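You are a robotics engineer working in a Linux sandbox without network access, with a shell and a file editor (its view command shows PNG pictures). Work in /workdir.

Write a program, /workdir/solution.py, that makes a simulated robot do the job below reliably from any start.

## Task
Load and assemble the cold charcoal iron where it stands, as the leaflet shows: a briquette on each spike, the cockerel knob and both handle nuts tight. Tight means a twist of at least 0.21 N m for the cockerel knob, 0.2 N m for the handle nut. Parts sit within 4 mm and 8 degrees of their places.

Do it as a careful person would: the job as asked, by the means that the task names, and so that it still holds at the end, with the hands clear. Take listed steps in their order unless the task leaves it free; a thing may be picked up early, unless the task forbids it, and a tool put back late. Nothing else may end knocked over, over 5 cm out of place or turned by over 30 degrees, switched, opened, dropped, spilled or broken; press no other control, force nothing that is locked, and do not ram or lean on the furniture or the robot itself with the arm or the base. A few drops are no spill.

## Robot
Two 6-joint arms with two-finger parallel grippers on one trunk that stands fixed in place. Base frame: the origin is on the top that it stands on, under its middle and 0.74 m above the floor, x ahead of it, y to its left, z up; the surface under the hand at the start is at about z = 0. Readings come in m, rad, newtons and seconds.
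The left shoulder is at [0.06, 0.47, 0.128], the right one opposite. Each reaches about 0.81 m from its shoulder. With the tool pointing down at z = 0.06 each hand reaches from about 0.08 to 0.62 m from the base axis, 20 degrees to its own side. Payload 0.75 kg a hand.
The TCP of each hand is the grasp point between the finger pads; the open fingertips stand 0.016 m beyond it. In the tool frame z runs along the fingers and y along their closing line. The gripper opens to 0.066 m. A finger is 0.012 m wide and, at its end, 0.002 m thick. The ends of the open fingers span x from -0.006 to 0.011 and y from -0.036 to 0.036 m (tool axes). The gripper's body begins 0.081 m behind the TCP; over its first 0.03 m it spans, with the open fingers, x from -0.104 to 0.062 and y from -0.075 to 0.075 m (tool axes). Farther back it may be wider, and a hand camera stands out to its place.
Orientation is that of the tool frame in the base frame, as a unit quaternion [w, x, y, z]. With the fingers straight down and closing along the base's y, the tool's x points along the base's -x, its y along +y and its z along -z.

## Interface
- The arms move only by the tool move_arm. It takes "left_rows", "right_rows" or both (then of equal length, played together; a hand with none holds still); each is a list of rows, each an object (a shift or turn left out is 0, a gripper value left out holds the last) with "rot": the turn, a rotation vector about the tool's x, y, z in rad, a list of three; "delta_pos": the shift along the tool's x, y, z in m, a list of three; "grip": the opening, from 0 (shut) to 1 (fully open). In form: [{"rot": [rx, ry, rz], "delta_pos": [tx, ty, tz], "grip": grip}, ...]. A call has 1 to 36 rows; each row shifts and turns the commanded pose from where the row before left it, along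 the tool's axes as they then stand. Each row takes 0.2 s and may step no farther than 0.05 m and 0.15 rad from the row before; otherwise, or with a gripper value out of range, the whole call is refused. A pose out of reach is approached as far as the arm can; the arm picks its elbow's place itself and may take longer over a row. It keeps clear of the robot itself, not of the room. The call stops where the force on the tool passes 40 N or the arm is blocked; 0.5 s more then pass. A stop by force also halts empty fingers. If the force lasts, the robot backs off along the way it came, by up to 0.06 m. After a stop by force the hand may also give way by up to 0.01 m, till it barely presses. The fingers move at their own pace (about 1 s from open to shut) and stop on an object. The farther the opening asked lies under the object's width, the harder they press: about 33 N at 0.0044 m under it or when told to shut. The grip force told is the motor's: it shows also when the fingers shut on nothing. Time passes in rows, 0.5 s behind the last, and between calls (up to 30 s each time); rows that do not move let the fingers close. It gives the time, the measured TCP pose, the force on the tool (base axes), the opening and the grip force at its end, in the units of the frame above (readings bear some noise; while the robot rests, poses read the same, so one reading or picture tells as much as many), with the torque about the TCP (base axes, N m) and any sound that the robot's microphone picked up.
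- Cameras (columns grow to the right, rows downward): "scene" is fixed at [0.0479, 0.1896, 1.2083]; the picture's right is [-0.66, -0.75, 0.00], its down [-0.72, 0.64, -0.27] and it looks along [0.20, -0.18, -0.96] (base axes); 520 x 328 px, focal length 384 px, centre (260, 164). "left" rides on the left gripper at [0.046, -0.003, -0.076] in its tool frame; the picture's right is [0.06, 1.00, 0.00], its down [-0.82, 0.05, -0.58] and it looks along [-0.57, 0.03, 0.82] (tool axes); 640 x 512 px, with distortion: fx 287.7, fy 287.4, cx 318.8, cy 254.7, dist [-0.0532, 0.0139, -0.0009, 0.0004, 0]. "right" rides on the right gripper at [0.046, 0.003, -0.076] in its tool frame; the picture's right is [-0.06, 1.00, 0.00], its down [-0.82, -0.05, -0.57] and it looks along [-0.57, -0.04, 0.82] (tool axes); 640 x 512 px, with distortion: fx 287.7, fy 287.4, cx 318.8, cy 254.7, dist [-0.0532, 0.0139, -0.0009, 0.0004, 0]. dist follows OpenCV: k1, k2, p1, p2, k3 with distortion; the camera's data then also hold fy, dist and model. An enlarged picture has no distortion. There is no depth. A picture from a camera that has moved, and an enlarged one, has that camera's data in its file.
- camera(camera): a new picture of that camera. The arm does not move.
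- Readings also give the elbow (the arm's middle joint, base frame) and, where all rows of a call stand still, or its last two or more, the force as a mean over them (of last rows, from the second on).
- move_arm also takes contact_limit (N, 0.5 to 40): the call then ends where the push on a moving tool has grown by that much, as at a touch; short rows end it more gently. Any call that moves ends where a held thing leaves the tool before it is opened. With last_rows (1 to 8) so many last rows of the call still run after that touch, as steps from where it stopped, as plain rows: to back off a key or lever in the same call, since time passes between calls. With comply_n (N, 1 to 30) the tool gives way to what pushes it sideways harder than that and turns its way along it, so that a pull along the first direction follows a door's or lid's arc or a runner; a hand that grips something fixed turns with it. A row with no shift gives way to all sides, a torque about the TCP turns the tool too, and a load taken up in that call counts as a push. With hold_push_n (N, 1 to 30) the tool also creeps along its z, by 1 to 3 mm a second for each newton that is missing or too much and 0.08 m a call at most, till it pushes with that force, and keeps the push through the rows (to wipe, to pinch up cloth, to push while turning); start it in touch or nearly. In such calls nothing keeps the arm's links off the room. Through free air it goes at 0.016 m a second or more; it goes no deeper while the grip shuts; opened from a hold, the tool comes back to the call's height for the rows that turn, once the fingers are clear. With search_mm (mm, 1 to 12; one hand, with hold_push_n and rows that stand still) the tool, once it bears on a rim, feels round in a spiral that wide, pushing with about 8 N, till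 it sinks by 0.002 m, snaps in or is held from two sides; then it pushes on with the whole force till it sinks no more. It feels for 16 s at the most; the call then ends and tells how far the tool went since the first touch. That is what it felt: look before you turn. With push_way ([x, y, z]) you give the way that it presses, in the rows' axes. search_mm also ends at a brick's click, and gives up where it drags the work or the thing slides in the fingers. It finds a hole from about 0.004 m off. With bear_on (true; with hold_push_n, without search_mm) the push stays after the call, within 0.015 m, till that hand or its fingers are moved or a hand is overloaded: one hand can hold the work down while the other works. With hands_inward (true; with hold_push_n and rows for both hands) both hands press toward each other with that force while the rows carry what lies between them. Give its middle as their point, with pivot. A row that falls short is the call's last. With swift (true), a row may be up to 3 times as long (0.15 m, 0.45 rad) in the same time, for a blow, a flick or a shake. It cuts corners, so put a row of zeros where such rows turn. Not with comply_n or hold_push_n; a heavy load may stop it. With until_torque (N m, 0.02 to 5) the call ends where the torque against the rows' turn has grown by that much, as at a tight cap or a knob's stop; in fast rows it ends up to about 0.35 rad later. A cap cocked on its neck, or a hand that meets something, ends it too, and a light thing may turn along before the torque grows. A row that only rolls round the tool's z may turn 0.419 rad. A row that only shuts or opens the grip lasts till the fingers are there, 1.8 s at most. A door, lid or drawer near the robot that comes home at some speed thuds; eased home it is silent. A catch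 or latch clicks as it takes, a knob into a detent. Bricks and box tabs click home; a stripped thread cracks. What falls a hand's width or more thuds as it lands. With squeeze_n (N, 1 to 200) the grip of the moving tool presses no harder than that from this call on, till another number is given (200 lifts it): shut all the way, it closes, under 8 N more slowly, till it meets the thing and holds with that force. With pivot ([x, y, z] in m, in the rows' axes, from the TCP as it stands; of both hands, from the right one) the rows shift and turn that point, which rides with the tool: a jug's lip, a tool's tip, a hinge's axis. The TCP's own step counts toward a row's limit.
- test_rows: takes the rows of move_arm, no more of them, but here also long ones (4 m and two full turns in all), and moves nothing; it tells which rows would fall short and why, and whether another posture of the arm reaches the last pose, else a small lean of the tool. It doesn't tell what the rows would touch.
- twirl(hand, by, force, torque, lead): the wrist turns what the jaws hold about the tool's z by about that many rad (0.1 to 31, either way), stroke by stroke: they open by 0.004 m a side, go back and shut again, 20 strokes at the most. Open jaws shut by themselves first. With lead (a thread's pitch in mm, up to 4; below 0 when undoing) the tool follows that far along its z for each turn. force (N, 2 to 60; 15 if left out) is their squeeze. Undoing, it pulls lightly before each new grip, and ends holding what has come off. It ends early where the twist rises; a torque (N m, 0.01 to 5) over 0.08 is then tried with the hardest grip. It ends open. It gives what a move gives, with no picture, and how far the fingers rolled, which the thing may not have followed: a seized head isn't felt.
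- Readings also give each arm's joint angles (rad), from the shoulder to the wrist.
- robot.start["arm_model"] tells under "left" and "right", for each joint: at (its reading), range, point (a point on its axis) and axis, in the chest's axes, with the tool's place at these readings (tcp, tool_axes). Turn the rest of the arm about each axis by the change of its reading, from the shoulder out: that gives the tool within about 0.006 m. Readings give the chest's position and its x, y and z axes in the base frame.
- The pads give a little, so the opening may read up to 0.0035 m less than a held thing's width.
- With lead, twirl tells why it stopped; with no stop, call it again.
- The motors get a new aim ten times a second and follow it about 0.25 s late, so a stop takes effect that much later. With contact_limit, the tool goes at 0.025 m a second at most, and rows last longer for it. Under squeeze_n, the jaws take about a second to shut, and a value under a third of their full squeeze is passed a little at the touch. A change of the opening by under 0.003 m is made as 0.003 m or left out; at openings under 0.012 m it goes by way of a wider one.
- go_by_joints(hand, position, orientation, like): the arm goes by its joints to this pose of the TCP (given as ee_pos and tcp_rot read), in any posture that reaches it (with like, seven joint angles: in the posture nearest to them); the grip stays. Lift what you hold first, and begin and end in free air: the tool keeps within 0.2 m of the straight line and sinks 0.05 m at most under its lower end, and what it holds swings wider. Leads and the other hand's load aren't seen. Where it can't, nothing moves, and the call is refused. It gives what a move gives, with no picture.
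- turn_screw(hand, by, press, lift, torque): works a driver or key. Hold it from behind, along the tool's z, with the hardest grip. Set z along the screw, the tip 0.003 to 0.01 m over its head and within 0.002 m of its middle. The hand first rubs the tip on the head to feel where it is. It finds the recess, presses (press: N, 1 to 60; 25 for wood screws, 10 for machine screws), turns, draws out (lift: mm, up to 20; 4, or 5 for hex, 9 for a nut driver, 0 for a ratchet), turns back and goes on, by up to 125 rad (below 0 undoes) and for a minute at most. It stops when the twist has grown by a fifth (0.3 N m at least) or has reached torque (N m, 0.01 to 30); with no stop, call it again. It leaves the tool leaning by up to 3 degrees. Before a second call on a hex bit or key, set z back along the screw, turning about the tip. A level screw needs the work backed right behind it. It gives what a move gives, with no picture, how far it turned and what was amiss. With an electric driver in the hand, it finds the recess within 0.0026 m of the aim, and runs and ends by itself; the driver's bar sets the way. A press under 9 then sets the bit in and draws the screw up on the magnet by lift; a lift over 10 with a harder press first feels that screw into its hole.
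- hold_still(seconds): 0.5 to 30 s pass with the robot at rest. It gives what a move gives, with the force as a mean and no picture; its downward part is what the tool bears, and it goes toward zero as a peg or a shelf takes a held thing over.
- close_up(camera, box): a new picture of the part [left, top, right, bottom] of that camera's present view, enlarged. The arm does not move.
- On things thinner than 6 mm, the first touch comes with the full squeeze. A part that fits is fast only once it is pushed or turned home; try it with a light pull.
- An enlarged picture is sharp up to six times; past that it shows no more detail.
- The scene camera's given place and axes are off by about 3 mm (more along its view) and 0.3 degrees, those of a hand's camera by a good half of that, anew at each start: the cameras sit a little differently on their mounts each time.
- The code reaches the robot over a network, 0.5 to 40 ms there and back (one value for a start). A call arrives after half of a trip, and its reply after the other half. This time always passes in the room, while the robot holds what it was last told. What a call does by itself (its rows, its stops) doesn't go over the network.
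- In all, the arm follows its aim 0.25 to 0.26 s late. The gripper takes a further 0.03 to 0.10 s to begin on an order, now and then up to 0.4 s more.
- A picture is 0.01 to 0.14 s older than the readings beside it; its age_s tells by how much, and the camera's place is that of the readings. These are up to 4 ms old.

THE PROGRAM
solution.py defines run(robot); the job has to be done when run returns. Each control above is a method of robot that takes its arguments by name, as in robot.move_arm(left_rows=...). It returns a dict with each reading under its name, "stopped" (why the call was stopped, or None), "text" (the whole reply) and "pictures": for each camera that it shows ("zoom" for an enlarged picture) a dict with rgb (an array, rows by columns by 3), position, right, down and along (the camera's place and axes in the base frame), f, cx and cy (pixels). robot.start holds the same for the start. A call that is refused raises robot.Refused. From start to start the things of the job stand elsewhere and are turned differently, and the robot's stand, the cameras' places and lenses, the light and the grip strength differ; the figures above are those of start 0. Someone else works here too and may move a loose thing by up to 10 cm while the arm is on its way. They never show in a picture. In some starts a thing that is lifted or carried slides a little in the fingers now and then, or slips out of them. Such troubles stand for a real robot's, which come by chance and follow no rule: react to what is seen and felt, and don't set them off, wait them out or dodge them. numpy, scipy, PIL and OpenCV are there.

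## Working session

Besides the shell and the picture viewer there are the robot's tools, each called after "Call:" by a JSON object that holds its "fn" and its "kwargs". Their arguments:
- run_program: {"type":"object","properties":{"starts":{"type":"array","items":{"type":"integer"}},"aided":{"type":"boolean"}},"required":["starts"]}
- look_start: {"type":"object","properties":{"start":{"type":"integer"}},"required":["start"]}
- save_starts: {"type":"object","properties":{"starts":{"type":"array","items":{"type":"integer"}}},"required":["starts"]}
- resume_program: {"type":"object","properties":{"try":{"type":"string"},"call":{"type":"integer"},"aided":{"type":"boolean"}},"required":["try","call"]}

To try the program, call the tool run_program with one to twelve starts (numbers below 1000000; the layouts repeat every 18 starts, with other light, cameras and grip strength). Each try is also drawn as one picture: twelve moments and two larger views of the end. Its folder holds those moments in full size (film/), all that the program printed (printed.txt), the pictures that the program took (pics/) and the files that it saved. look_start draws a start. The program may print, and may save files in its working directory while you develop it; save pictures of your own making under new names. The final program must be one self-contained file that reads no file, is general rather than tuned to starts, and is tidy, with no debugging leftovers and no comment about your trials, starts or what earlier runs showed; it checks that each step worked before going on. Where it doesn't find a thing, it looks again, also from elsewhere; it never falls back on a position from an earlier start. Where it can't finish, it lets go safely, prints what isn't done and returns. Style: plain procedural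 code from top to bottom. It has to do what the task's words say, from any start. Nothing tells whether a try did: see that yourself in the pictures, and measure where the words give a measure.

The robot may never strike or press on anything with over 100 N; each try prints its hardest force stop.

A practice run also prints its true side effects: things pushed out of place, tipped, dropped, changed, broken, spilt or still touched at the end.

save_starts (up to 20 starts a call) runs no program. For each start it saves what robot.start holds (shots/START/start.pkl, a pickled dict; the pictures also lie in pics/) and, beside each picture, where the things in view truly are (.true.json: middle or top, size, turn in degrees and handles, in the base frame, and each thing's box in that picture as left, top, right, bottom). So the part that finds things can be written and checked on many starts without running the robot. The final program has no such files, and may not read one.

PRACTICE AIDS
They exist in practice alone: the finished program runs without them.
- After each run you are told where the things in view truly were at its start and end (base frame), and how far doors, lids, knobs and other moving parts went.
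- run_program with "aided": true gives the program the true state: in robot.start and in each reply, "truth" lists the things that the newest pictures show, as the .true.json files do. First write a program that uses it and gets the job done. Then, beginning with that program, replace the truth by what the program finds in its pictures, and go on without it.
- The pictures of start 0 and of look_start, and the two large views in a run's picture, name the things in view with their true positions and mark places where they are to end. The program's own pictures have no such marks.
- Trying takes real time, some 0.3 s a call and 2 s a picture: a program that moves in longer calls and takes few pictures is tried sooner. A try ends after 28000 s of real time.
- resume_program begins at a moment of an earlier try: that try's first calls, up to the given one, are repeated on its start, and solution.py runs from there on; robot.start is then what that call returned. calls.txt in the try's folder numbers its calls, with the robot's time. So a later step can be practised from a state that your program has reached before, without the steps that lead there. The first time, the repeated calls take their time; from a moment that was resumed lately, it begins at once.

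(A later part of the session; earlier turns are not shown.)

```bash
cd /workdir && cat src/30_arm.py src/40_vision.py
```

```text
# ---------------------------------------------------------------- the arms

SIDE = {"right": 1, "left": -1}
UPPER_ARM, UPPER_ARM_LEAN, FOREARM, WRIST_TO_TCP = 0.30585, 0.19595, 0.3, 0.2
JOINT_LOW = np.array([-1.5, -1.6, 0.42, -2.6, 0.3, -2.95])
JOINT_HIGH = np.array([1.9, 1.17, 2.9, 2.6, 2.14, 2.95])
FULL_OPENING = 0.066


def shoulder(hand):
    return np.array([0.06, -0.47 * SIDE[hand], 0.128])


def forward(hand, joints):
    """The tool's pose at these joint angles, for an arm without errors."""
    side = SIDE[hand]
    heading, lean, pitch = turn(EZ * side * joints[0]), joints[1] + UPPER_ARM_LEAN, joints[1] + joints[2]
    wrist = heading @ [UPPER_ARM * np.sin(lean) + FOREARM * np.sin(pitch), 0,
                       UPPER_ARM * np.cos(lean) + FOREARM * np.cos(pitch)]
    axes = heading @ turn(EY * pitch) @ turn(EZ * side * joints[3]) @ turn(EY * joints[4]) @ turn(EZ * side * joints[5])
    return pose(shoulder(hand) + wrist + WRIST_TO_TCP * axes[:, 2], axes)


def backward(hand, tool):
    """The joint angles for a tool pose (elbow up), for an arm without errors."""
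    side = SIDE[hand]
    wrist = tool[:3, 3] - WRIST_TO_TCP * tool[:3, 2] - shoulder(hand)
    heading, reach = math.atan2(wrist[1], wrist[0]), math.hypot(*wrist)
    bend = math.acos(min((reach ** 2 - UPPER_ARM ** 2 - FOREARM ** 2) / (2 * UPPER_ARM * FOREARM), 1))
    lean = math.acos(wrist[2] / reach) - math.atan2(FOREARM * math.sin(bend), UPPER_ARM + FOREARM * math.cos(bend))
    rest = (turn(EZ * heading) @ turn(EY * (lean + bend))).T @ tool[:3, :3]
    return np.array([side * heading, lean - UPPER_ARM_LEAN, bend + UPPER_ARM_LEAN,
                     side * math.atan2(rest[1, 2], rest[0, 2]), math.atan2(math.hypot(*rest[:2, 2]), rest[2, 2]),
                     side * math.atan2(rest[2, 1], -rest[2, 0])])


def true_tool(hand, joints, errors=None):
    """Where the tool truly is at these joint readings. The errors are joint offsets, then those
    of the arm's seat, then those of the camera's mount."""
    errors = S.arm[hand].errors if errors is None else errors
    return nudged(pose(shoulder(hand)), errors[6:12]) @ pose(-shoulder(hand)) @ forward(hand, joints + errors[:6])


def joints_for(hand, tool):
    """The joint readings at which the tool truly has this pose."""
    errors = S.arm[hand].errors
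    back = turn(-errors[9:12])
    return backward(hand, pose(shoulder(hand) - back @ (shoulder(hand) + errors[6:9]), back) @ tool) - errors[:6]


def in_range(joints):
    return bool(np.all(joints > JOINT_LOW) and np.all(joints < JOINT_HIGH))


def tool_now(hand):
    return true_tool(hand, S.arm[hand].joints)


def slack(joints):
    """How far the aim of each joint lies from where it rests: the middle (sag) and the half
    width (friction) of that band."""
    elbow_load = 3.67 * np.sin(joints[1] + joints[2]) + 0.7 * np.sin(joints[1] + joints[2] + joints[4])
    load = 5.8 * np.sin(joints[1] + UPPER_ARM_LEAN) + elbow_load
    return (np.array([0, -4.8 * (load - 3.1), -2.5 * elbow_load, 0, 0, 0]) * MM,
            np.array([2.1, 3.5 + 1.5 * abs(load), 6.3, 2.3, 2.8, 2.3]) * MM)


def read_pose(reply, hand):
    return pose(reply[hand + "_ee_pos"], Rotation.from_quat(np.roll(reply[hand + "_tcp_rot"], -1)).as_matrix())


def read_joints(reply, hand):
    """The joint angles, refined by the finer reading of the tool's place."""
    joints = np.delete(reply[hand + "_joint angles"], 2)
    place = forward(hand, joints)[:3, 3]
    slopes = np.array([forward(hand, joints + 1e-5 * axis)[:3, 3] - place for axis in np.eye(6)]) / 1e-5
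    return joints + slopes @ np.linalg.solve(slopes.T @ slopes + 0.02 * np.eye(3), reply[hand + "_ee_pos"] - place)


def take_reading(hand, reply, aim=None, touching=False):
    """Note a reply. Without an aim the robot has chosen its own, near where the tool is."""
    arm = S.arm[hand]
    arm.joints, arm.width = read_joints(reply, hand), reply[hand + "_width"]
    sag, friction = slack(arm.joints)
    if aim is None:
        arm.lead, arm.push = np.zeros(6), np.zeros(6)
    else:
        arm.lead = aim - arm.joints - sag if touching else np.clip(aim - arm.joints - sag, -friction, friction)
    return reply


def follow(hand, path, touching=False, grip=None, rest=0, relaxed=False, **options):
    """Drive through a list of joint readings, one row each. The aim of a joint is led by its friction
    while it is to move, so that the joint itself keeps to the path. Relaxed, the other joints cease to press."""
    arm = S.arm[hand]
    joints, lead, rows = arm.joints, arm.push if relaxed else arm.lead, []
    last = forward(hand, joints + slack(joints)[0] + arm.lead)
    for target in path:
        sag, friction = slack(target)
        moving = np.abs(target - joints) > 1e-9
        lead = np.clip(lead + np.where(moving, 4 * (target - joints), -arm.push), -friction, friction)
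        joints, aim, arm.push = target, target + sag + lead, lead * moving
        step = inverse(last) @ forward(hand, aim)
        pieces = int(max(norm(step[:3, 3]) / 0.049, norm(turn_of(step)) / 0.149)) + 1
        rows += [{"delta_pos": (turn(-turn_of(step) * piece / pieces) @ step[:3, 3] / pieces).tolist(),
                  "rot": (turn_of(step) / pieces).tolist()} for piece in range(pieces)]
        last = forward(hand, aim)
    if grip is not None:
        rows[0]["grip"] = float(np.clip(grip / FULL_OPENING, 0, 1))
    rows += [{}] * rest
    for first in range(0, len(rows), 36):
        reply = S.robot.move_arm(**{hand + "_rows": rows[first:first + 36]}, **options)
        if reply["stopped"]:
            return take_reading(hand, reply)
    return take_reading(hand, reply, aim, touching)


def line(hand, start, end, step):
    """The joint readings along a straight line between two true poses, without the first."""
    change = change_to(start, end)
    count = int(max(norm(change[:3]) / step, norm(change[3:]) / (3 * step))) + 1
    return [joints_for(hand, nudged(start, change * (index + 1) / count)) for index in range(count)]


def sweep(hand, start, end):
    """The joint readings of an even joint move, without the first."""
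    change = np.abs(end - start)
    count = int(max(change @ [0.55, 0.55, 0.4, 0.2, 0.2, 0] / 0.05, change[5] / 0.135, change[3:5].max() / 0.1)) + 1
    return [start + (end - start) * (index + 1) / count for index in range(count)]


def move_straight(hand, target, step=0.012, **options):
    return follow(hand, line(hand, tool_now(hand), target, step), **options)


def swung(hand, joints, point, height):
    """The joint readings with a point of the tool brought to a height by the shoulder alone."""
    for _ in range(3):
        place = carry(true_tool(hand, joints), point)
        joints = joints + np.eye(6)[1] * (place[2] - height) / norm((place - shoulder(hand))[:2])
    return joints


def settle(hand, target, point=(0, 0, 0), lever=0.0, tolerance=0.4 * MM, rise=1.5 * MM, tries=8, above=0.0):
    """Bring a point of the tool, and all within a lever's length of it, to where the target pose has it, or so
    far above that the shoulder alone will lower it there. Each joint that moves ends a little off, so the last
    millimetres sideways are left to as few of the light joints as possible. Gives the miss that is left."""
    arm, point, lever = S.arm[hand], np.array(point, float), max(lever, 15 * MM)
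    wanted = carry(target, point)
    for attempt in range(tries + 1):
        joints = swung(hand, arm.joints, point, wanted[2]) if above else arm.joints
        tool = true_tool(hand, joints)
        miss, twist = wanted - carry(tool, point), change_to(tool, target)[3:]
        miss[2] = wanted[2] + above - carry(tool_now(hand), point)[2]
        if abs(miss[2]) > rise or norm(miss[:2]) > 3.5 * MM or norm(twist[:2]) > 1.5 * DEG:
            goal = swung(hand, joints_for(hand, target), point, wanted[2] + above)
        else:
            light = np.eye(6)[[0 if norm(miss[:2]) > 2 * MM or joints[4] < 0.7 else 3, 4, 5]]
            moved = [true_tool(hand, joints + 1e-4 * axis) for axis in light]
            effect = np.array([np.r_[(carry(one, point) - carry(tool, point))[:2], lever * change_to(tool, one)[5]]
                               for one in moved]) / 1e-4
            change = np.linalg.lstsq(effect.T, np.r_[miss[:2], lever * twist[2]], rcond=0.02)[0]
            goal = arm.joints + change * (np.abs(change) * norm(effect) > tolerance) @ light
        if attempt == tries or np.array_equal(goal, arm.joints):
            return miss
        follow(hand, [goal])


def bend(hand):
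    """Bend an outstretched arm by its joints, as a move of the tool from there may take the elbow the wrong way."""
    joints = S.arm[hand].joints
    if joints[2] < JOINT_LOW[2] - 0.03:
        joints = joints + np.array([0, -0.5, 1, 0, -0.5, 0]) * (0.65 - joints[2])
        tool = forward(hand, joints)
        take_reading(hand, S.robot.go_by_joints(hand=hand, position=tool[:3, 3].tolist(), like=np.insert(joints, 2, 0).tolist(),
                                                orientation=np.roll(Rotation.from_matrix(tool[:3, :3]).as_quat(), 1).tolist()))


def set_grip(hand, width, **options):
    arm = S.arm[hand]
    aim = arm.joints + slack(arm.joints)[0] + arm.lead
    reply = S.robot.move_arm(**{hand + "_rows": [{"grip": float(np.clip(width / FULL_OPENING, 0, 1))}]}, **options)
    return take_reading(hand, reply, aim, touching=True)


# ---------------------------------------------------------------- pictures

HUES = np.array([[0, 1, 0], [3, -3, 0], [0, 2, -2]], np.float32)  # brightness and two hues from log colours


def camera_pose(data):
    axes = np.array([data["right"], data["down"], data["along"]]).T
    return pose(data["position"], Rotation.from_matrix(axes).as_matrix())


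def make_picture(hand, data):
    arm = S.arm[hand]
    return Record(hand=hand, image=data["rgb"], f=data["f"], centre=np.array([data["cx"], data["cy"]]), width=arm.width,
                  joints=backward(hand, camera_pose(data) @ inverse(arm.mount)))


def look(hand, points=None, margin=8 * MM):
    """A picture of the hand's camera, enlarged around these points as far as it shows them."""
    lens = S.arm[hand].lens
    size = np.array(lens["rgb"].shape[1::-1], float)
    middle, share = size / 2, 1.0
    if points is not None:
        local = carry(inverse(camera_on(hand, tool_now(hand))), np.atleast_2d(points))
        rays = np.clip(local[:, :2] / np.maximum(local[:, 2:], 0.01), -1.3, 1.3)
        spots = [lens["cx"], lens["cy"]] + lens["f"] * rays * (1 + 0.7 * lens["dist"][0] * norm(rays)[:, None] ** 2)
        border = lens["f"] * margin / max(local[:, 2].mean(), 0.05)
        low, high = np.clip(spots.min(0) - border, 0, size), np.clip(spots.max(0) + border, 0, size)
        share = np.clip(((high - low) / size).max(), 1 / 6, 1)
        middle = np.clip((low + high) / 2, share * size / 2, size - share * size / 2)
    box = np.r_[middle - share * size / 2, middle + share * size / 2].round().astype(int).tolist()
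    return make_picture(hand, S.robot.close_up(camera=hand, box=box)["pictures"]["zoom"])


def camera_on(hand, tool, errors=None):
    errors = S.arm[hand].errors if errors is None else errors
    return tool @ nudged(S.arm[hand].mount, errors[12:])


def camera_of(picture, errors=None):
    return camera_on(picture.hand, true_tool(picture.hand, picture.joints, errors), errors)


def pixels(picture, camera, points):
    local = carry(inverse(camera), points)
    return picture.centre - 0.5 + picture.f * local[..., :2] / np.maximum(local[..., 2:], 0.01)


def in_picture(picture, spots, border=2):
    return np.all((spots > border) & (spots < np.array(picture.image.shape[1::-1]) - 1 - border), axis=-1)


def ray_to_level(picture, camera, spot, height):
    ray = camera[:3, :3] @ np.r_[(np.asarray(spot) + 0.5 - picture.centre) / picture.f, 1]
    return camera[:3, 3] + ray * (height - camera[2, 3]) / min(ray[2], -0.05)


def hidden(points, eye, things, margin):
    """Which points these things, grown by the margin, hide from the eye."""
    result = np.zeros(len(points), bool)
    for other in things:
        back = inverse(other.frame)
        local, origin = carry(back, points), carry(back, eye)
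        rays = unit(local - origin)
        for piece in other.shape.pieces:
            towards = piece.middle - origin
            near = ~result & (towards @ towards - (rays @ towards) ** 2 < (piece.radius + 2 * abs(margin)) ** 2)
            if near.any():
                here = local[near] @ piece.planes[:, :3].T + piece.planes[:, 3] - margin
                drop = here - (piece.planes[:, :3] @ origin + piece.planes[:, 3] - margin) + 1e-12
                share = here / drop
                result[near] = np.where(drop > 0, share, 0).max(1).clip(0) < np.where(drop < 0, share, 1).min(1).clip(None, 1)
    return result


def shown_edges(shape, frame, eye):
    """The edge samples that face the eye: their points, the ways across them (outwards, on an
    outline), their lengths and kinds, and whether they lie on an outline."""
    edges = shape.edges
    sight = unit(carry(inverse(frame), eye) - edges[:, :3])
    one, other = (edges[:, 6:9] * sight).sum(1), (edges[:, 9:12] * sight).sum(1)
    outer = one * other < 0
    shown = outer | (edges[:, 13] != SMOOTH) & (np.minimum(one, other) > 0.1)
    edges, outer = edges[shown], outer[shown]
    across = np.cross(edges[:, 3:6], sight[shown])
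    across[outer & ((across * (edges[:, 6:9] + edges[:, 9:12])).sum(1) < 0)] *= -1
    return carry(frame, edges[:, :3]), unit(across) @ frame[:3, :3].T, edges[:, 12] * norm(across), edges[:, 13], outer


def visible_edges(shape, frame, picture, camera, others):
    """Those of them that this picture shows."""
    points, across, lengths, kinds, _ = shown_edges(shape, frame, camera[:3, 3])
    keep = in_picture(picture, pixels(picture, camera, points))
    for things, margin in ((own_fingers(picture, camera), 1.2), ([thing(shape, frame)], -0.15), (others, 0.3)):
        keep[keep] = ~hidden(points[keep], camera[:3, 3], things, margin * MM)
    return points[keep], across[keep], lengths[keep], kinds[keep]


def measure_edges(picture, camera, points, across, kinds, reach):
    """Scan the picture across each edge sample. Gives the offsets (m) and strengths of its steps."""
    pixel = np.median(carry(inverse(camera), points)[:, 2]) / picture.f
    step = max(reach / 10, 0.4 * pixel)
    offsets = np.arange(-12, 13) * step
    spots = pixels(picture, camera, points[:, None] + offsets[:, None] * across[:, None]).astype(np.float32)
    blur = max(0.8, 0.7 * step / pixel, 0.1 * MM / pixel)
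    scan = cv2.remap(cv2.GaussianBlur(picture.image.astype(np.float32), (0, 0), blur), spots[..., 0], spots[..., 1],
                     cv2.INTER_LINEAR, borderMode=cv2.BORDER_REPLICATE)
    rise = (scan[:, 2:] - scan[:, :-2]) / (scan.mean(1, keepdims=True) + 10) @ HUES.T
    slope = norm(rise) * 1.5 * blur * pixel / step * ((kinds != DARK_INSIDE)[:, None] | (rise[..., 0] > 0))
    before, here, after = slope[:, :-2], slope[:, 1:-1], slope[:, 2:]
    bend = np.minimum(before - 2 * here + after, -1e-9)
    strength = (here > before) * (here >= after) * here ** 2 / (here ** 2 + 0.15 ** 2)
    return offsets[2:-2] + step * np.clip(0.5 * (before - after) / bend, -0.5, 0.5), strength, pixel


def fit(shape, frame, views, doubt, others=(), reach=3 * MM):
    """Move a shape until its edges lie on those in the views, each a (picture, camera pose) pair.
    doubt is the covariance of the given pose. The result holds the pose, what the pictures alone
    tell about it (weight and pull, the normal equations), and the share of its edges that were found."""
    start, stiffness = frame, np.linalg.inv(doubt)
    result = Record(shape=shape, frame=frame, weight=np.zeros((6, 6)), pull=np.zeros(6), support=0.0, length=0.0)
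    for reach in (reach, reach, 0.6 * reach, max(0.3 * reach, 0.8 * MM), 0.8 * MM):
        scans = []
        for picture, camera in views:
            points, across, lengths, kinds = visible_edges(shape, frame, picture, camera, others)
            if len(points) >= 5:
                offsets, strength, pixel = measure_edges(picture, camera, points, across, kinds, reach)
                scans.append((points, across, lengths, offsets, strength, np.full(len(points), pixel)))
        if not scans:
            return result
        points, across, lengths, offsets, strength, pixel = map(np.concatenate, zip(*scans))
        slopes = np.c_[across, np.cross(points - frame[:3, 3], across)]
        worth = lengths / (8 * MM + 0.15 * shape.radius) / ((0.1 * MM) ** 2 + (0.25 * pixel) ** 2 + (0.1 * reach) ** 2)
        change, drift = np.zeros(6), change_to(start, frame)
        for narrowing in (0.6, 0.45, 0.35, 0.3):
            width = np.maximum(narrowing * reach, 0.8 * pixel)[:, None]
            match = strength * np.exp(-0.5 * ((offsets - (slopes @ change)[:, None]) / width) ** 2)
            found = match.sum(1) + 1e-9
            trust = worth * found / (found + 0.3)
            weight, pull = (slopes.T * trust) @ slopes, (slopes.T * trust) @ ((match * offsets).sum(1) / found)
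            change = np.linalg.solve(weight + stiffness, pull - stiffness @ drift)
        frame = nudged(frame, change)
        result = Record(shape=shape, frame=frame, weight=weight, pull=pull - weight @ change,
                        support=np.minimum(2 * found, 1) @ lengths / lengths.sum(), length=lengths.sum())
    return result
```

```bash
cd /workdir && cat src/42_search.py src/45_calib.py src/50_moves.py src/60_survey.py
```

```text
# ---------------------------------------------------------------- finding things

def tones(image):
    """Brightness and yellowness of each pixel; shade shifts only the first."""
    red, green, blue = np.log(image.astype(np.float32) + 8).transpose(2, 0, 1)
    return np.dstack([green, green - blue - 1.35 * (red - green)])


def colour_maps(hand, image):
    """How much each pixel looks like each kind of part, against the usual tones of the table."""
    bright, yellow = (tones(cv2.GaussianBlur(image, (0, 0), 0.7)) - S.arm[hand].ground).transpose(2, 0, 1)
    bright = bright - max(np.percentile(bright, 70) - 0.15, 0)  # the exposure varies
    brass = np.clip((yellow - 0.05) / 0.15, 0, 1)
    return {"brass": brass, "black": np.clip((-bright - 0.45) / 0.3, 0, 1) * (1 - brass),
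            "wood": np.clip((-yellow - 0.08) / 0.12, 0, 1) * np.clip((-bright - 0.2) / 0.3, 0, 1)}


def edge_maps(image):
    """For each of twelve directions, how clearly an edge crosses it at or beside each pixel."""
    layers = cv2.GaussianBlur(np.log(image.astype(np.float32) + 10) @ HUES.T, (0, 0), 0.7)
    right, down = cv2.Sobel(layers, -1, 1, 0) / 4, cv2.Sobel(layers, -1, 0, 1) / 4
    power = (right ** 2 + down ** 2).sum(2)
    direction = np.arctan2(2 * (right * down).sum(2), (right ** 2 - down ** 2).sum(2))
    maps = [power / (power + 0.15 ** 2) * np.clip(np.cos(direction - k * np.pi / 6), 0, 1) ** 2 for k in range(12)]
    return [cv2.GaussianBlur(cv2.dilate(one.astype(np.float32), np.ones((3, 3))), (0, 0), 0.7) for one in maps]


def shrunk(picture, f):
    scale = min(f / picture.f, 1)
    return Record(**{**vars(picture), "f": picture.f * scale, "centre": picture.centre * scale,
                     "image": cv2.resize(picture.image, None, fx=scale, fy=scale, interpolation=cv2.INTER_AREA)})


def cover(picture, camera, things):
    """The pixels that these things cover."""
    mask = np.zeros(picture.image.shape[:2], np.uint8)
    for item in things:
        for piece in item.shape.pieces:
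            corners = carry(item.frame, piece.corners)
            if carry(inverse(camera), corners)[:, 2].max() > 0.02:
                outline = cv2.convexHull((pixels(picture, camera, corners).clip(-1e4, 1e4) * 16).astype(np.int32))
                cv2.fillConvexPoly(mask, outline, 1, shift=4)
    return mask


def own_fingers(picture, camera):
    return fingers(camera @ inverse(camera_on(picture.hand, np.eye(4))), picture.width)


def search(guesses, picture, camera, radius, others=(), detail=1 * MM):
    """Slide each guess level by up to the radius, to where edges and colours suit it best.
    Gives the guesses at those places with their scores, the best first."""
    distance = carry(inverse(camera), guesses[0].frame[:3, 3])[2]
    small = shrunk(picture, distance / detail)
    span = int(radius * small.f / distance) + 1
    unseen = cv2.dilate(cover(small, camera, own_fingers(small, camera) + list(others)), np.ones((3, 3))) > 0
    colours = colour_maps(picture.hand, small.image)
    layers = np.array(edge_maps(small.image) + list(colours.values()))
    layers[:, unseen] = 0.4
    layers = np.pad(layers, ((0, 0), (2 * span, 2 * span), (2 * span, 2 * span)), constant_values=0.4)
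    windows = np.lib.stride_tricks.sliding_window_view(layers, (2 * span + 1, 2 * span + 1), (1, 2))

    def mean_at(layer, spots):
        spots = spots.round().astype(int) + span
        inside = np.all((spots >= 0) & (spots < windows.shape[2:0:-1]), axis=1)
        chosen = windows[np.broadcast_to(layer, len(spots))[inside], spots[inside, 1], spots[inside, 0]]
        return (chosen.sum(0) + 0.4 * (~inside).sum()) / len(spots)

    results = []
    for guess in guesses:
        points, across, lengths, kinds, outer = shown_edges(guess.shape, guess.frame, camera[:3, 3])
        picks = np.searchsorted(np.cumsum(lengths), (np.arange(70) + 0.5) / 70 * lengths.sum())
        picks = picks[~hidden(points[picks], camera[:3, 3], [guess], -0.15 * MM)]
        points, across, outer = points[picks], across[picks], outer[picks]
        spots = pixels(small, camera, points)
        beside = unit(pixels(small, camera, points + 0.1 * MM * across) - spots)
        score = mean_at((np.arctan2(beside[:, 1], beside[:, 0]) * 12 / np.pi).round().astype(int) % 12, spots)
        if guess.shape.colour:
            layer = 12 + list(colours).index(guess.shape.colour)
            inner = mean_at(layer, (spots - 2 * beside)[outer])
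            score = 0.6 * score + 0.2 * inner + 0.2 * (inner - mean_at(layer, (spots + 2.5 * beside)[outer]))
        row, column = np.unravel_index(score.argmax(), score.shape)
        place = guess.frame[:3, 3]
        spot = pixels(small, camera, place) + [column - span, row - span]
        results.append(Record(shape=guess.shape, frame=pose(ray_to_level(small, camera, spot, place[2]), guess.frame[:3, :3]),
                              score=score[row, column]))
    return sorted(results, key=lambda result: -result.score)


# ---------------------------------------------------------------- calibration

ERROR_SIZES = np.r_[0.01, 0.012, 0.015, 0.04, 0.04, 0.04, [3 * MM] * 3, [0.3 * DEG] * 3, [2 * MM] * 3, [0.25 * DEG] * 3]


def seen_from(camera, frame, shift, rotation):
    """What a doubt about the camera's pose (mm, degrees) means for a pose that it sees."""
    lever = np.eye(6)
    lever[:3, 3:] = np.cross(frame[:3, 3] - camera[:3, 3], np.eye(3))
    return lever @ spread(shift, rotation) @ lever.T


def make_landmark(shape, frame, doubt):
    """A thing at rest whose pose is worked out together with the errors of the arms."""
    S.landmarks.append(Record(shape=shape, frame=frame, first=frame, stiffness=np.linalg.inv(doubt)))
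    return S.landmarks[-1]


def add_sighting(landmark, picture, camera, seen):
    blur = np.linalg.inv(np.eye(6) + seen.weight @ seen_from(camera, seen.frame, 0.15, 0.07))
    weight, pull = blur @ seen.weight, blur @ seen.pull
    S.sightings.append(Record(landmark=landmark, picture=Record(hand=picture.hand, joints=picture.joints),
                              camera=camera, frame=seen.frame, weight=weight,
                              offset=np.linalg.solve(weight + np.linalg.inv(spread(20, 10)), pull)))


def sighting_miss(sighting, errors, frame):
    moved = sighting.camera @ inverse(camera_of(sighting.picture, errors)) @ frame
    return change_to(sighting.frame, moved) - sighting.offset


def calibrate(rounds=2):
    """Fit the errors of both arms and the poses of the landmarks to all sightings."""
    for _ in range(rounds):
        errors = np.concatenate([S.arm[hand].errors for hand in HANDS])
        weight = linalg.block_diag(np.diag(np.tile(ERROR_SIZES, 2) ** -2), *[mark.stiffness for mark in S.landmarks])
        pull = -weight @ np.concatenate([errors] + [change_to(mark.first, mark.frame) for mark in S.landmarks])
        for sighting in S.sightings:
            hand, frame = sighting.picture.hand, sighting.landmark.frame
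            mark = [other is sighting.landmark for other in S.landmarks].index(True)
            columns = np.r_[18 * HANDS.index(hand) + np.arange(18), 36 + 6 * mark + np.arange(6)]
            miss = sighting_miss(sighting, S.arm[hand].errors, frame)
            if norm(miss[:3]) > 1 * MM or not hasattr(sighting, "slopes"):
                sighting.slopes = np.array([sighting_miss(sighting, S.arm[hand].errors + step[:18], nudged(frame, step[18:]))
                                            - miss for step in 1e-5 * np.eye(24)]).T / 1e-5
            doubt = sighting.slopes @ S.doubt[np.ix_(columns, columns)] @ sighting.slopes.T if columns[-1] < len(S.doubt) \
                else spread(10, 5)
            sighting.surprise = miss @ np.linalg.solve(np.eye(6) + sighting.weight @ doubt, sighting.weight) @ miss
            trusted = sighting.slopes.T @ sighting.weight / (1 + sighting.surprise / 40)
            weight[np.ix_(columns, columns)] += trusted @ sighting.slopes
            pull[columns] -= trusted @ miss
        S.doubt = np.linalg.inv(weight)
        change = S.doubt @ pull
        for index, hand in enumerate(HANDS):
            S.arm[hand].errors = S.arm[hand].errors + change[18 * index:18 * index + 18]
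        for mark, step in zip(S.landmarks, change[36:].reshape(-1, 6)):
            mark.frame = nudged(mark.frame, step)


# ---------------------------------------------------------------- moving about

def carefully(reply):
    if reply["stopped"]:
        raise Trouble(reply["stopped"])


def hand_things(tool, width, load=None):
    """The gripper at this pose, with what it holds (whose frame is given in the tool's)."""
    return fingers(tool, width) + [thing(PALM, tool)] + ([thing(load.shape, tool @ load.frame)] if load else [])


def obstacles(*left_out):
    return [item for item in S.fixtures + S.parts if item.frame is not None and not any(item is one for one in left_out)]


def raised(hand, joints, height):
    """The joint readings with the tool brought up to a height, and drawn in as far as that needs."""
    tool = true_tool(hand, joints)
    inwards = unit((shoulder(hand) - tool[:3, 3]) * [1, 1, 0])
    for pull in np.arange(0, 0.2, 0.01):
        higher = joints_for(hand, shifted(tool, max(height - tool[2, 3], 0) * EZ + pull * inwards))
        if higher[2] > JOINT_LOW[2] + 0.2 or height <= tool[2, 3]:
            break
    return np.clip(higher, JOINT_LOW, JOINT_HIGH)


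def ways(hand, start, goal):
    """Lists of stops between two joint readings, the most direct first."""
    far = norm(true_tool(hand, start)[:2, 3] - true_tool(hand, goal)[:2, 3]) > 0.08
    heights = (0, 0.06, 0.1, 0.13, 0.17, 0.21, 0.25, 0.3)[3 * far:]
    for height in heights:
        yield [start, raised(hand, start, height), raised(hand, goal, height), goal]
    middle = joints_for(hand, tool_pose((0.3, -0.2 * SIDE[hand], 0.26)))
    for height in heights[::2]:
        up, over = raised(hand, start, height), raised(hand, goal, height)
        yield [start, up, np.r_[middle[:5], up[5]], np.r_[middle[:5], over[5]], over, goal]


def travel(hand, target, width=None):
    """Go to a pose in free air, by the lowest way that stays well clear of everything."""
    arm, goal = S.arm[hand], joints_for(hand, target)
    others = obstacles(arm.load and arm.load.part)
    if not in_range(goal):
        raise Trouble("a pose is out of reach")
    bend(hand)

    def room(joints):
        return gap(hand_things(true_tool(hand, joints), max(arm.width, width or 0), arm.load), others, 25 * MM)

    wanted = min(room(arm.joints), room(goal)) - 2 * MM
    best, best_path = min(wanted, 5 * MM) - 1e-6, None
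    for stops in ways(hand, arm.joints, goal):
        path = [joints for start, end in zip(stops, stops[1:]) if norm(end - start) > 1e-6
                for joints in sweep(hand, start, end)] or [goal]
        least = wanted
        for one, other in zip([arm.joints] + path, path):
            least = min(least, room(other), room((one + other) / 2)) if least > best else least
        if least > best:
            best, best_path = least, path
        if best >= wanted:
            break
    if best_path is None:
        raise Trouble("no free way for the arm")
    carefully(follow(hand, best_path, grip=width, rest=1))


def use(hand):
    """Give the middle of the table to this hand."""
    for other in HANDS:
        if other != hand and S.busy[other]:
            park(other)
    S.busy[hand] = True


def park(hand):
    travel(hand, tool_pose((0.3, -0.42 * SIDE[hand], 0.3)))
    S.busy[hand] = False


def viewpoint(point, yaw, pitch, roll, distance):
    """A tool pose whose camera sees the point past the fingers, from this distance."""
    tool = tool_pose((0, 0, 0), yaw, pitch, roll)
    return shifted(tool, point - carry(tool, np.array([0.046, 0, -0.076]) + distance * unit(np.array([-0.22, 0, 1]))))


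def is_free(hand, tool, width=FULL_OPENING, room=25 * MM):
    return in_range(joints_for(hand, tool)) and gap(hand_things(tool, width), obstacles(), room) >= room


# ---------------------------------------------------------------- getting to know the arms and the table

OVERVIEWS = {"right": [((0.32, -0.1, 0.26), 0), ((0.41, -0.09, 0.25), -8), ((0.42, -0.28, 0.25), 0),
                       ((0.29, -0.28, 0.25), 0), ((0.25, -0.26, 0.25), 22)],
             "left": [((0.32, 0.07, 0.26), 0), ((0.41, 0.12, 0.25), -8), ((0.33, 0.22, 0.25), 0), ((0.26, 0.2, 0.25), 15)]}


def begin(robot):
    S.robot, S.arm, S.busy = robot, {}, {hand: True for hand in HANDS}
    S.landmarks, S.sightings, S.doubt = [], [], np.zeros((0, 0))
    S.fixtures, S.parts, S.iron_in_doubt = [thing(TRUNK, pose())], [], False
    for hand in HANDS:
        lens = robot.start["pictures"][hand]
        S.arm[hand] = Record(errors=np.zeros(18), lens=lens, load=None, ground=None,
                             mount=inverse(read_pose(robot.start, hand)) @ camera_pose(lens))
        take_reading(hand, robot.start)


def overview(hand, place, pitch):
    """A wide picture from high above. The first one also tells the table's usual tones."""
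    use(hand)
    travel(hand, tool_pose(place, pitch=pitch * DEG), FULL_OPENING)
    picture = look(hand)
    if S.arm[hand].ground is None:
        camera = camera_of(picture)
        shown = tones(picture.image)[cover(picture, camera, own_fingers(picture, camera)) == 0]
        S.arm[hand].ground = np.median(shown[shown[:, 0] > np.median(shown[:, 0]) - 0.4], axis=0)
    return picture


def rough_sighting(picture, frame, yaws, radius):
    """Find the body with a camera whose pose may still be some degrees off."""
    camera = camera_of(picture)
    guesses = [thing(BODY, frame @ spin(EZ, yaw * DEG)) for yaw in yaws]
    fits = []
    for seen in search(guesses, picture, camera, radius, detail=3 * MM)[:6]:
        doubt = seen_from(camera, seen.frame, 5, 3) + spread((10, 10, 1), (0.1, 0.1, 4))
        for reach in (12 * MM, 4 * MM):
            seen = fit(BODY, seen.frame, [(picture, camera)], doubt, reach=reach)
        fits.append(seen)
    best = max(fits, key=lambda seen: seen.support ** 3 * seen.length)
    return best if best.support > 0.85 and best.length > 0.3 else None


def sight(landmark, picture, shift=1.0, rotation=0.5, others=()):
    """Fit a landmark in a picture and add that to the calibration. Gives the fit, if it is good."""
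    camera = camera_of(picture)
    seen = fit(landmark.shape, landmark.frame, [(picture, camera)], seen_from(camera, landmark.frame, shift, rotation), others)
    if seen.support < 0.8 or seen.length < 0.08:
        return None
    add_sighting(landmark, picture, camera, seen)
    return seen


def calibration_views(hand, count):
    """Poses that look at the body and differ as much as possible in their joint angles."""
    middle = carry(S.body.frame, np.array([15, 0, 60]) * MM)
    tools = [viewpoint(middle, yaw * DEG, pitch * DEG, roll * DEG, distance) for yaw in range(-180, 180, 30)
             for pitch in (-35, -15, 0, 20) for roll in (-25, 0, 25) for distance in (0.2, 0.25)]
    tools = [tool for tool in tools if tool[2, 3] > 0.15 and tool[0, 3] < 0.42 and strain(hand, tool, 0.015) < 2.5]
    joints = np.array([joints_for(hand, tool) for tool in tools]) * [2, 1.5, 1, 1.5, 1.5, 0.6]
    apart, chosen = norm(joints - np.median(joints, axis=0)), []
    while len(chosen) < count and apart.max() > 0:
        index = apart.argmax()
        if is_free(hand, tools[index], room=35 * MM):
            chosen.append(index)
            apart = np.minimum(apart, norm(joints - joints[index]))
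        apart[index] = 0
    return [tools[index] for index in sorted(chosen, key=lambda index: joints[index, 5])]


def calibrate_arm(hand):
    """Find the iron's body, then work out this arm's errors from how it looks from many sides."""
    for place, pitch in OVERVIEWS[hand]:
        picture = overview(hand, place, pitch)
        if S.landmarks:
            seen = rough_sighting(picture, S.body.frame, range(-8, 9, 4), 0.05)
        else:
            below = ray_to_level(picture, camera_of(picture), picture.centre * [1, 0.5], BOARD_HEIGHT * MM)
            seen = rough_sighting(picture, pose(below), range(0, 360, 5), 0.16)
        if seen:
            break
    else:
        raise Trouble("the iron's body was not found")
    if not S.landmarks:
        level = pose(np.r_[seen.frame[:2, 3], BOARD_HEIGHT * MM], turn(EZ * np.arctan2(seen.frame[1, 0], seen.frame[0, 0])))
        S.body = make_landmark(BODY, level, spread((50, 50, 0.2), (0.05, 0.05, 10)))
        S.fixtures.append(S.body)
    pictures, earlier = [picture], list(S.sightings)
    add_sighting(S.body, picture, camera_of(picture), seen)
    calibrate()
    for tool in calibration_views(hand, 8):
        try:
            travel(hand, tool)
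        except Trouble:
            continue
        pictures.append(look(hand, carry(S.body.frame, BODY.corners), 15 * MM))
        seen = rough_sighting(pictures[-1], S.body.frame, (-3, 0, 3), 0.025)
        if seen:
            add_sighting(S.body, pictures[-1], camera_of(pictures[-1]), seen)
            calibrate()
    S.sightings = earlier
    if sum(sight(S.body, picture) is not None for picture in pictures) < 5:
        raise Trouble("the " + hand + " arm could not be calibrated")
    calibrate()
```

```bash
cd /workdir && cat src/62_find.py src/70_plan.py
```

```text
# ---------------------------------------------------------------- the loose parts

STOCK = [(LID, 1), (GRATE, 1), (HANDLE, 1), (BRIQUETTE, 6), (POST, 2), (KNOB, 1), (NUT, 2)]
# The ways that a part may rest, in degrees: the tilt of its axis, its roll about it, the yaws that differ.
ATTITUDES = {"lid": [(0, 0, range(0, 360, 6))], "grate": [(0, 0, range(0, 360, 6))],
             "handle": [(0, 0, range(0, 180, 6)), (90, 90, range(0, 180, 6))],
             "briquette": [(0, 0, range(0, 60, 10)), (90, 0, range(0, 180, 10))],
             "post": [(0, 0, [0]), (90, 0, range(0, 180, 10)), (45, 0, range(0, 360, 15))],
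             "nut": [(0, 0, [0]), (180, 0, [0]), (90, 0, range(0, 360, 15))],
             "knob": [(0, 0, range(0, 360, 20))] + [(90, roll, range(0, 360, 15)) for roll in range(0, 360, 60)]
             + [(tilt, roll, range(0, 360, 15)) for tilt in (110, 128) for roll in (90, -90)]}


def ground_at(place):
    """The height of what a part would stand on there."""
    on_board = depth_outside(BOARD.pieces[0], carry(inverse(S.board.frame), np.r_[place[:2], 4 * MM])) < 0
    return BOARD_HEIGHT * MM if on_board else 0.0


def is_level(place, radius):
    return len({ground_at(point) for point in place[:2] + circle(radius, corners=8)}) == 1


def at_ease(part):
    """The part's rotation with its tilt brought to the nearest one in which it rests on level ground."""
    axis = part.frame[:3, 2]
    tilt, tilts = angle_between(axis, EZ), np.array((0, 90, 110) if part.shape is KNOB else (0, 90, 180)) * DEG
    return turn(unit(np.cross(EZ, axis)) * (tilts[np.abs(tilts - tilt).argmin()] - tilt)) @ part.frame[:3, :3]


def levelled(frame, height):
    return pose(np.r_[frame[:2, 3], height], turn(EZ * np.arctan2(frame[1, 0], frame[0, 0])))


def resting(shape, place, rotation):
    """The part turned so, and set down at this place."""
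    return thing(shape, pose(np.r_[place[:2], ground_at(place) - lowest(thing(shape, pose(rotation=rotation)))], rotation))


def views_of(item, pictures):
    """The three pictures that show a thing largest and clear of the fingers, one for each standpoint."""
    ranked, views = [], []
    for picture in pictures:
        camera, points = camera_of(picture), carry(item.frame, item.shape.corners[::5])
        clear = in_picture(picture, pixels(picture, camera, points)) & ~hidden(points, camera[:3, 3], own_fingers(picture, camera), 0)
        if clear.mean() > 0.5:
            ranked.append((clear.mean() ** 3 * picture.f / norm(camera[:3, 3] - item.frame[:3, 3]), picture, camera))
    for _, picture, camera in sorted(ranked, key=lambda entry: -entry[0]):
        if all(norm(camera[:3, 3] - other[:3, 3]) > 0.02 for _, other in views):
            views.append((picture, camera))
    return views[:3]


def merit(seen):
    return seen.length * (seen.support - 0.7)


def identify(shapes, picture, spot, radius, pictures, others):
    """The part of one of these shapes that best explains what the pictures show around a spot of one of them."""
    camera, fits = camera_of(picture), []
    for shape in shapes:
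        large = shape.radius > 50 * MM
        for tilt, roll, yaws in ATTITUDES[shape.name]:
            guesses = []
            for yaw in yaws:
                guess = resting(shape, ray_to_level(picture, camera, spot, 0.02),
                                turn(EZ * yaw * DEG) @ turn(EY * tilt * DEG) @ turn(EZ * roll * DEG))
                guesses.append(thing(shape, pose(ray_to_level(picture, camera, spot, guess.frame[2, 3]), guess.frame[:3, :3])))
            fits += search(guesses, picture, camera, radius, others, (2.5 if large else 1) * MM)[:2]
    best, fits = Record(support=0.0, length=0.0), sorted(fits, key=lambda seen: -seen.score)
    for seen in [seen for seen in fits[:10] if seen.score > max(0.4, fits[0].score - 0.12)]:
        views = views_of(seen, pictures) or [(picture, camera)]
        doubt = spread((10, 10, 4), (4, 4, 10) if seen.shape.radius > 50 * MM else 15)
        seen = fit(seen.shape, seen.frame, [(picture, camera)], spread((10, 10, 1), (1, 1, 10)), others, 4 * MM)
        seen = fit(seen.shape, seen.frame, views, doubt, others, 5 * MM)
        best = seen if merit(seen) > merit(best) else best
    return best


def blobs(picture, colour, known):
    """The patches of a colour that no known thing explains: their middles, areas and radii."""
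    camera = camera_of(picture)
    small = shrunk(picture, camera[2, 3] / MM)
    explained = cv2.dilate(cover(small, camera, own_fingers(small, camera) + known), np.ones((9, 9)))
    mask = ((colour_maps(picture.hand, small.image)[colour] > 0.5) & (explained == 0)).astype(np.uint8)
    mask = cv2.morphologyEx(cv2.morphologyEx(mask, cv2.MORPH_CLOSE, np.ones((3, 3))), cv2.MORPH_OPEN, np.ones((4, 4)))
    _, _, boxes, middles = cv2.connectedComponentsWithStats(mask)
    for box, middle in zip(boxes[1:], middles[1:]):
        spot = middle * picture.f / small.f
        place = ray_to_level(picture, camera, spot, 0.02)
        size = carry(inverse(camera), place)[2] / small.f
        if -0.05 < place[0] < 0.62 and abs(place[1]) < 0.55:
            yield spot, box[4] * size ** 2, box[2:4].max() / 2 * size


def missing(shape):
    return dict((one.name, count) for one, count in STOCK)[shape.name] - sum(part.shape is shape for part in S.parts)


def loose(shape):
    return [part for part in S.parts if part.shape is shape and not part.placed]


def forget(part):
    S.parts = [other for other in S.parts if other is not part]


def detect(pictures, least_support):
    """Add the missing parts that these pictures show."""
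    for shapes, areas in (([LID], (4000, 40000)), ([HANDLE], (400, 8000)), ([POST, KNOB, NUT], (120, 5000)),
                          ([GRATE], (4000, 30000)), ([BRIQUETTE], (80, 5000))):
        for picture in sorted(pictures, key=lambda picture: picture.f * (1 if areas[0] > 300 else -1)):
            tried = []
            while any(missing(shape) for shape in shapes):
                known = [item for item in obstacles() if item is not S.board]
                patches = [patch for patch in blobs(picture, shapes[0].colour, known) if areas[0] < patch[1] / MM ** 2 < areas[1]
                           and all(norm(patch[0] - spot) > 3 for spot in tried)]
                if not patches:
                    break
                spot, _, radius = patches[0]
                tried.append(spot)
                seen = identify(shapes, picture, spot, min(radius + 10 * MM, 70 * MM), pictures, known)
                DEBUG(seen, picture, spot)
                if seen.support > least_support and seen.length > 4 * seen.shape.radius and gap([seen], known) > -4 * MM:
                    S.parts.append(Record(shape=seen.shape, frame=seen.frame, support=seen.support, placed=False))
                    if missing(seen.shape) < 0:
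                        forget(min(loose(seen.shape), key=lambda part: part.support))


def find_fixture(shape, frame, pictures):
    """Fit the board or the leaflet, beginning where it would stand beside the body."""
    views = [(picture, camera_of(picture)) for picture in pictures]
    fits = []
    for reaches in ((50, 15, 4), (25, 10, 4), (10, 4)):
        seen = thing(shape, frame)
        for reach in reaches:
            seen = fit(shape, levelled(seen.frame, frame[2, 3]), views, spread((30, 30, 0.1), (0.02, 0.02, 5)), [S.body], reach * MM)
        fits.append(seen)
    S.fixtures.append(thing(shape, levelled(max(fits, key=lambda seen: seen.support).frame, frame[2, 3])))
    return S.fixtures[-1]


def survey():
    """Find the board, the leaflet and all loose parts, from the pictures of both hands."""
    wide, pictures = [], []
    for hand in HANDS:
        calibrate_arm(hand)
        for place, pitch in OVERVIEWS[hand]:
            wide.append(overview(hand, place, pitch))
            pictures += [wide[-1]] + details(hand)
    S.board = find_fixture(BOARD, S.body.frame @ pose(np.array([10, 35, 0]) * MM), wide)
    S.leaflet = find_fixture(LEAFLET, S.body.frame @ pose(np.array([10, 215, -BOARD_HEIGHT]) * MM), wide)
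    for least_support in (0.84, 0.77):
        detect(pictures, least_support)


def details(hand):
    """Enlarged pictures of all that the hand's camera sees past its open fingers."""
    return [make_picture(hand, S.robot.close_up(camera=hand, box=box)["pictures"]["zoom"])
            for box in ([0, 0, 320, 256], [320, 0, 640, 256], [160, 100, 480, 356])]


# ---------------------------------------------------------------- planning how to take a part and put it down

def turns_about(axis, step):
    return [spin(axis, angle * DEG) for angle in range(0, 360, step)]


def flipped(turns):
    return turns + [one @ spin(EX, np.pi) for one in turns]


def make_grips(point, tip, widths, pitches, cost=0.0):
    """Tool poses in a part's frame, with the fingertips so many mm beyond a point. widths tells for each yaw
    of the jaws what they meet. Grips with a cost of their own are kept for tight places."""
    return [Record(frame=tool_pose(np.array(point) * MM, yaw * DEG, pitch * DEG) @ pose(EZ * (tip - 16) * MM),
                   width=width * MM, pitch=pitch, spare=cost > 0,
                   cost=cost + min(abs(pitch), 60) / 30 + 0.5 * (width > min(widths.values())))
            for yaw, width in widths.items() for pitch in pitches]


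def steep_grips(heights, tip, widths):
    """Grips for a lying part: the usual one, then shallower ones at other heights along its axis."""
    return make_grips((0, 0, heights[0]), tip, widths, STEEP) + \
        [grip for height in heights for grip in make_grips((0, 0, height), 3, widths, STEEP, 1)]


HOVER = 40 * MM
GENTLE = [0, 6, -6, 12, -12, 18, -18, 25, -25]
STEEP = [angle * way for angle in [*range(32, 100, 5), 110, 125, 140] for way in (1, -1)]
ALL_ROUND, HEXAGON = range(0, 360, 15), {90: 24.6, 0: 28.4}
GRIPS = {"lid": make_grips((0, 0, 15), 8, dict.fromkeys(ALL_ROUND, 20), GENTLE),
         "grate": make_grips((*GRATE_KNOB, 41), 9, dict.fromkeys(ALL_ROUND, 14), GENTLE),
         "handle": make_grips((0, 0, 0), 6, {0: 27.8}, GENTLE + [32, -32])
         + [grip for x in (-20, 20) for grip in make_grips((x, 0, 0), 6, {0: 27.2}, GENTLE + [32, -32], 1)],
         "briquette": make_grips((0, 0, 13), 7, HEXAGON, GENTLE) + steep_grips((13, 0), 7, HEXAGON),
         "post": make_grips((0, 0, 25.5), 9, {0: 22}, GENTLE) + steep_grips((25.5,), 5, {0: 22}),
         "nut": make_grips((0, 0, 2.5), 7, {0: 25.8}, GENTLE) + steep_grips((2.5,), 6, {0: 25.8}),
         "knob": make_grips((0, 0, 2), 6.5, {0: 26}, GENTLE) + steep_grips((2, -3, 5), 6, {0: 26})}
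# The turns of a part that make no difference to a grip or to its place.
SAME = {"lid": [pose()], "grate": [pose()], "handle": flipped(turns_about(EZ, 180)), "briquette": flipped(turns_about(EZ, 60)),
        "post": flipped(turns_about(EZ, 10)), "nut": turns_about(EZ, 10), "knob": turns_about(EZ, 10)}


RIGHTS_ITSELF = {"knob": 30, "nut": 15, "briquette": 10}  # from a lean of so many degrees, when let go


def strain(hand, tool, lift):
    """How awkward a pose and the one above it are for the arm; infinite if it cannot take them."""
    spare = np.inf
    for height in (lift, 0):
        if tool[2, 2] > -0.5 or np.min(spare) < 0.04:
            return np.inf
        joints = joints_for(hand, shifted(tool, EZ * height))
        spare = np.minimum(spare, np.minimum(joints - JOINT_LOW, JOINT_HIGH - joints))
    return 2 * np.maximum(1 - spare / [0.3, 0.3, 0.5, 0.3, 0.3, 0.3], 0).sum() + 0.1 * abs(joints[5]) + 0.3 * abs(joints[3]) if spare.min() > 0.04 else np.inf


def crowding(tool, width, others, part):
    """How tight it is for the open gripper at this pose; infinite if it has no room."""
    if lowest(thing(PALM, tool)) < 6 * MM:
        return np.inf
    tips = gap(fingers(tool, width), others, 6 * MM)
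    palm = gap([thing(PALM, tool)], others + [part], 20 * MM) if tips > 1.2 * MM else 0
    return (20 * MM - palm) / (8 * MM) + (6 * MM - tips) / (3 * MM) if palm > 6 * MM else np.inf


def easiest(hand, part, choices, lift, width):
    """Of these choices, each a tool pose, the part's pose and an extra cost, the easiest, with its whole cost."""
    best, others, least = (None, None, np.inf), obstacles(part), np.inf
    for tool, frame, cost in sorted(((tool, frame, cost + strain(hand, tool, lift)) for tool, frame, cost in choices),
                                    key=lambda choice: choice[2]):
        if cost == np.inf or cost + min(least, 0.7) > best[2] - 0.1:
            break
        tight = crowding(tool, width, others, thing(part.shape, frame))
        best, least = (tool, frame, cost + tight) if cost + tight < best[2] else best, min(least, tight)
    return best


def picks_of(part, frame, steepest=180, hands=HANDS, lift=HOVER):
    """For each hand and grip, the easiest way to take the part where it has this pose; the best first."""
    picks = []
    for spare in (False, True):
        grips = [grip for grip in GRIPS[part.shape.name] if abs(grip.pitch) <= steepest and grip.spare == spare]
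        for hand, grip in [(hand, grip) for hand in hands for grip in grips if not spare or len(picks) < 3]:
            choices = [(frame @ same @ grip.frame, frame, grip.cost) for same in SAME[part.shape.name]]
            opening = grip.width + (6 if spare else 8) * MM
            tool, _, cost = easiest(hand, part, choices, lift, opening)
            if tool is not None:
                picks.append(Record(hand=hand, grip=grip, cost=cost, tool=tool, held=inverse(tool) @ frame, opening=opening))
    return sorted(picks, key=lambda pick: pick.cost)


def best_move(part, picks, goals_of, lift):
    """The best of these picks with which the part can be lowered by lift into a goal.
    goals_of gives for a pick the poses to choose from, each with an extra cost."""
    best = None
    for pick in picks:
        if best and pick.cost >= best.cost:
            break
        choices = [(goal @ inverse(pick.held), goal, pick.cost + extra) for goal, extra in goals_of(pick)]
        _, goal, cost = easiest(pick.hand, part, choices, lift, pick.grip.width + 6 * MM)
        if goal is not None and (best is None or cost < best.cost):
            best = Record(**{**vars(pick), "goal": goal, "cost": cost, "part": part, "final": False,
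                             "goals_of": goals_of, "lift": lift})
    return best


def final_move(part, picks, step):
    """A move into the part's place. What is screwed on is held along its axis."""
    goals = [(seat_of(step) @ same, 0) for same in SAME[part.shape.name]]
    picks = [pick for pick in picks if abs(pick.grip.pitch) <= (0 if step.torque else 32)]
    move = best_move(part, picks, lambda pick: goals, step.depth + (7 if step.torque else 18) * MM)
    if move:
        move.final = True
    return move


def standing_move(part, picks, spot):
    """A move that stands the part upright at a free spot."""
    def goals_of(pick):
        axis = pick.held[:3, 2] * np.sign(pick.held[:3, 2] @ pick.grip.frame[2, :3])
        pitch = np.arctan2(axis[0], -axis[2]) / DEG
        leans = [lean for lean in range(0, RIGHTS_ITSELF.get(part.shape.name, 0) + 1, 5) if lean == 0 or abs(pitch) - lean > 35]
        return [(resting(part.shape, spot, (tool_pose(spot, yaw * DEG, (pitch - np.sign(pitch) * lean) * DEG) @ pick.held)[:3, :3]).frame,
                 lean / 10) for lean in leans if abs(pitch) - lean < 60 for yaw in range(0, 360, 30)]
    return best_move(part, picks, goals_of, HOVER)


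def free_spots(part, giver, taker):
    """Places with level ground and room all round, in easy reach of both hands: the best first, and well apart."""
    crowd = np.vstack([carry(item.frame, item.shape.skin) for item in obstacles(part)])
    crowd, ranked, spots = crowd[crowd[:, 2] > (BOARD_HEIGHT + 1) * MM], [], []
    for x in np.arange(0.14, 0.5, 0.02):
        for y in np.arange(-0.4, 0.3, 0.02):
            spot = np.array([x, y, 0.03])
            distances = norm(crowd[:, :2] - spot[:2]) - part.shape.radius
            room = (distances - 0.5 * np.maximum(crowd[:, 2] - 0.06, 0)).min()
            reach = max(norm((spot - shoulder(giver))[:2]) - 0.09, norm((spot - shoulder(taker))[:2]))
            if distances.min() > 20 * MM and reach < 0.56 and is_level(spot, part.shape.radius + 12 * MM):
                ranked.append((0.1 * norm(spot[:2] - part.frame[:2, 3]) - min(room, 0.07) + max(reach - 0.5, 0), spot))
    for _, spot in sorted(ranked, key=lambda entry: entry[0]):
        if len(spots) < 10 and all(norm(spot - other) > 0.05 for other in spots) and \
                gap([resting(part.shape, spot, np.eye(3))], obstacles(part, S.board)) > -0.1 * MM:
            spots.append(spot)
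    return spots


def hands_for(step):
    """The hands that reach a step's place."""
    tool = tool_pose(carry(seat_of(step), GRIPS[step.shape.name][0].frame[:3, 3]))
    return [hand for hand in HANDS if not step.torque or strain(hand, tool, step.depth + 7 * MM) < np.inf]


def is_upright(part):
    return max((part.frame @ same)[2, 2] for same in SAME[part.shape.name]) > np.cos(20 * DEG)


def staging_move(part, picks, step):
    """A move that stands the part where a hand can take it into its place, or at least stands it up."""
    moves = []
    for giver in [hand for hand in HANDS if any(pick.hand == hand for pick in picks)]:
        for taker in sorted({giver, *hands_for(step)}):
            wanted = len(moves) + 3
            for spot in free_spots(part, giver, taker):
                move = len(moves) < wanted and standing_move(part, [pick for pick in picks if pick.hand == giver], spot)
                upright = resting(part.shape, spot, np.eye(3)).frame
                onward = move and final_move(part, picks_of(part, upright, 0 if step.torque else 18, [taker]), step)
                if onward or move and not is_upright(part):
                    move.cost += onward.cost if onward else 4
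                    moves.append(move)
    return min(moves, key=lambda move: move.cost, default=None)


def turning_move(part, picks, step):
    """A move that lays the part down elsewhere, turned so that it can be stood upright afterwards."""
    moves = []
    for hand in sorted({pick.hand for pick in picks}, key=lambda hand: min(pick.cost for pick in picks if pick.hand == hand)):
        for spot in free_spots(part, hand, hand):
            for yaw in range(0, 360, 30):
                frame = resting(part.shape, spot, turn(EZ * yaw * DEG) @ at_ease(part)).frame
                move = best_move(part, [pick for pick in picks if pick.hand == hand], lambda pick: [(frame, 0)], HOVER)
                onward = move and (standing_move(part, picks_of(part, frame, 92, [hand]), spot) if step else Record(cost=0))
                if onward:
                    move.cost += onward.cost
                    moves.append(move)
            if len(moves) > 2:
                break
        if moves:
            return min(moves, key=lambda move: move.cost)


def next_move(step):
    """What to do next for a step: put a part in its place, or first make that possible."""
    for part in sorted(loose(step.shape), key=lambda part: min(norm(part.frame[:2, 3] - other.frame[:2, 3]) for other in obstacles(part)), reverse=True):
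        move = final_move(part, picks_of(part, part.frame, 0 if step.torque else 32, hands_for(step)), step)
        if move:
            return move
    parts = [(part, picks_of(part, part.frame)) for part in loose(step.shape)]
    for prepare in (staging_move, turning_move):
        for part, picks in parts:
            move = (prepare is staging_move or not is_upright(part)) and prepare(part, picks, step)
            if move:
                return move
    for part, _ in parts:
        for other in sorted((other for other in S.parts if other is not part and not other.placed),
                            key=lambda other: norm(other.frame[:2, 3] - part.frame[:2, 3]))[:2]:
            move = norm(other.frame[:2, 3] - part.frame[:2, 3]) < other.shape.radius + 0.06 and turning_move(other, picks_of(other, other.frame), None)
            if move:
                return move
    raise Trouble("no way to take a " + step.shape.name)
```

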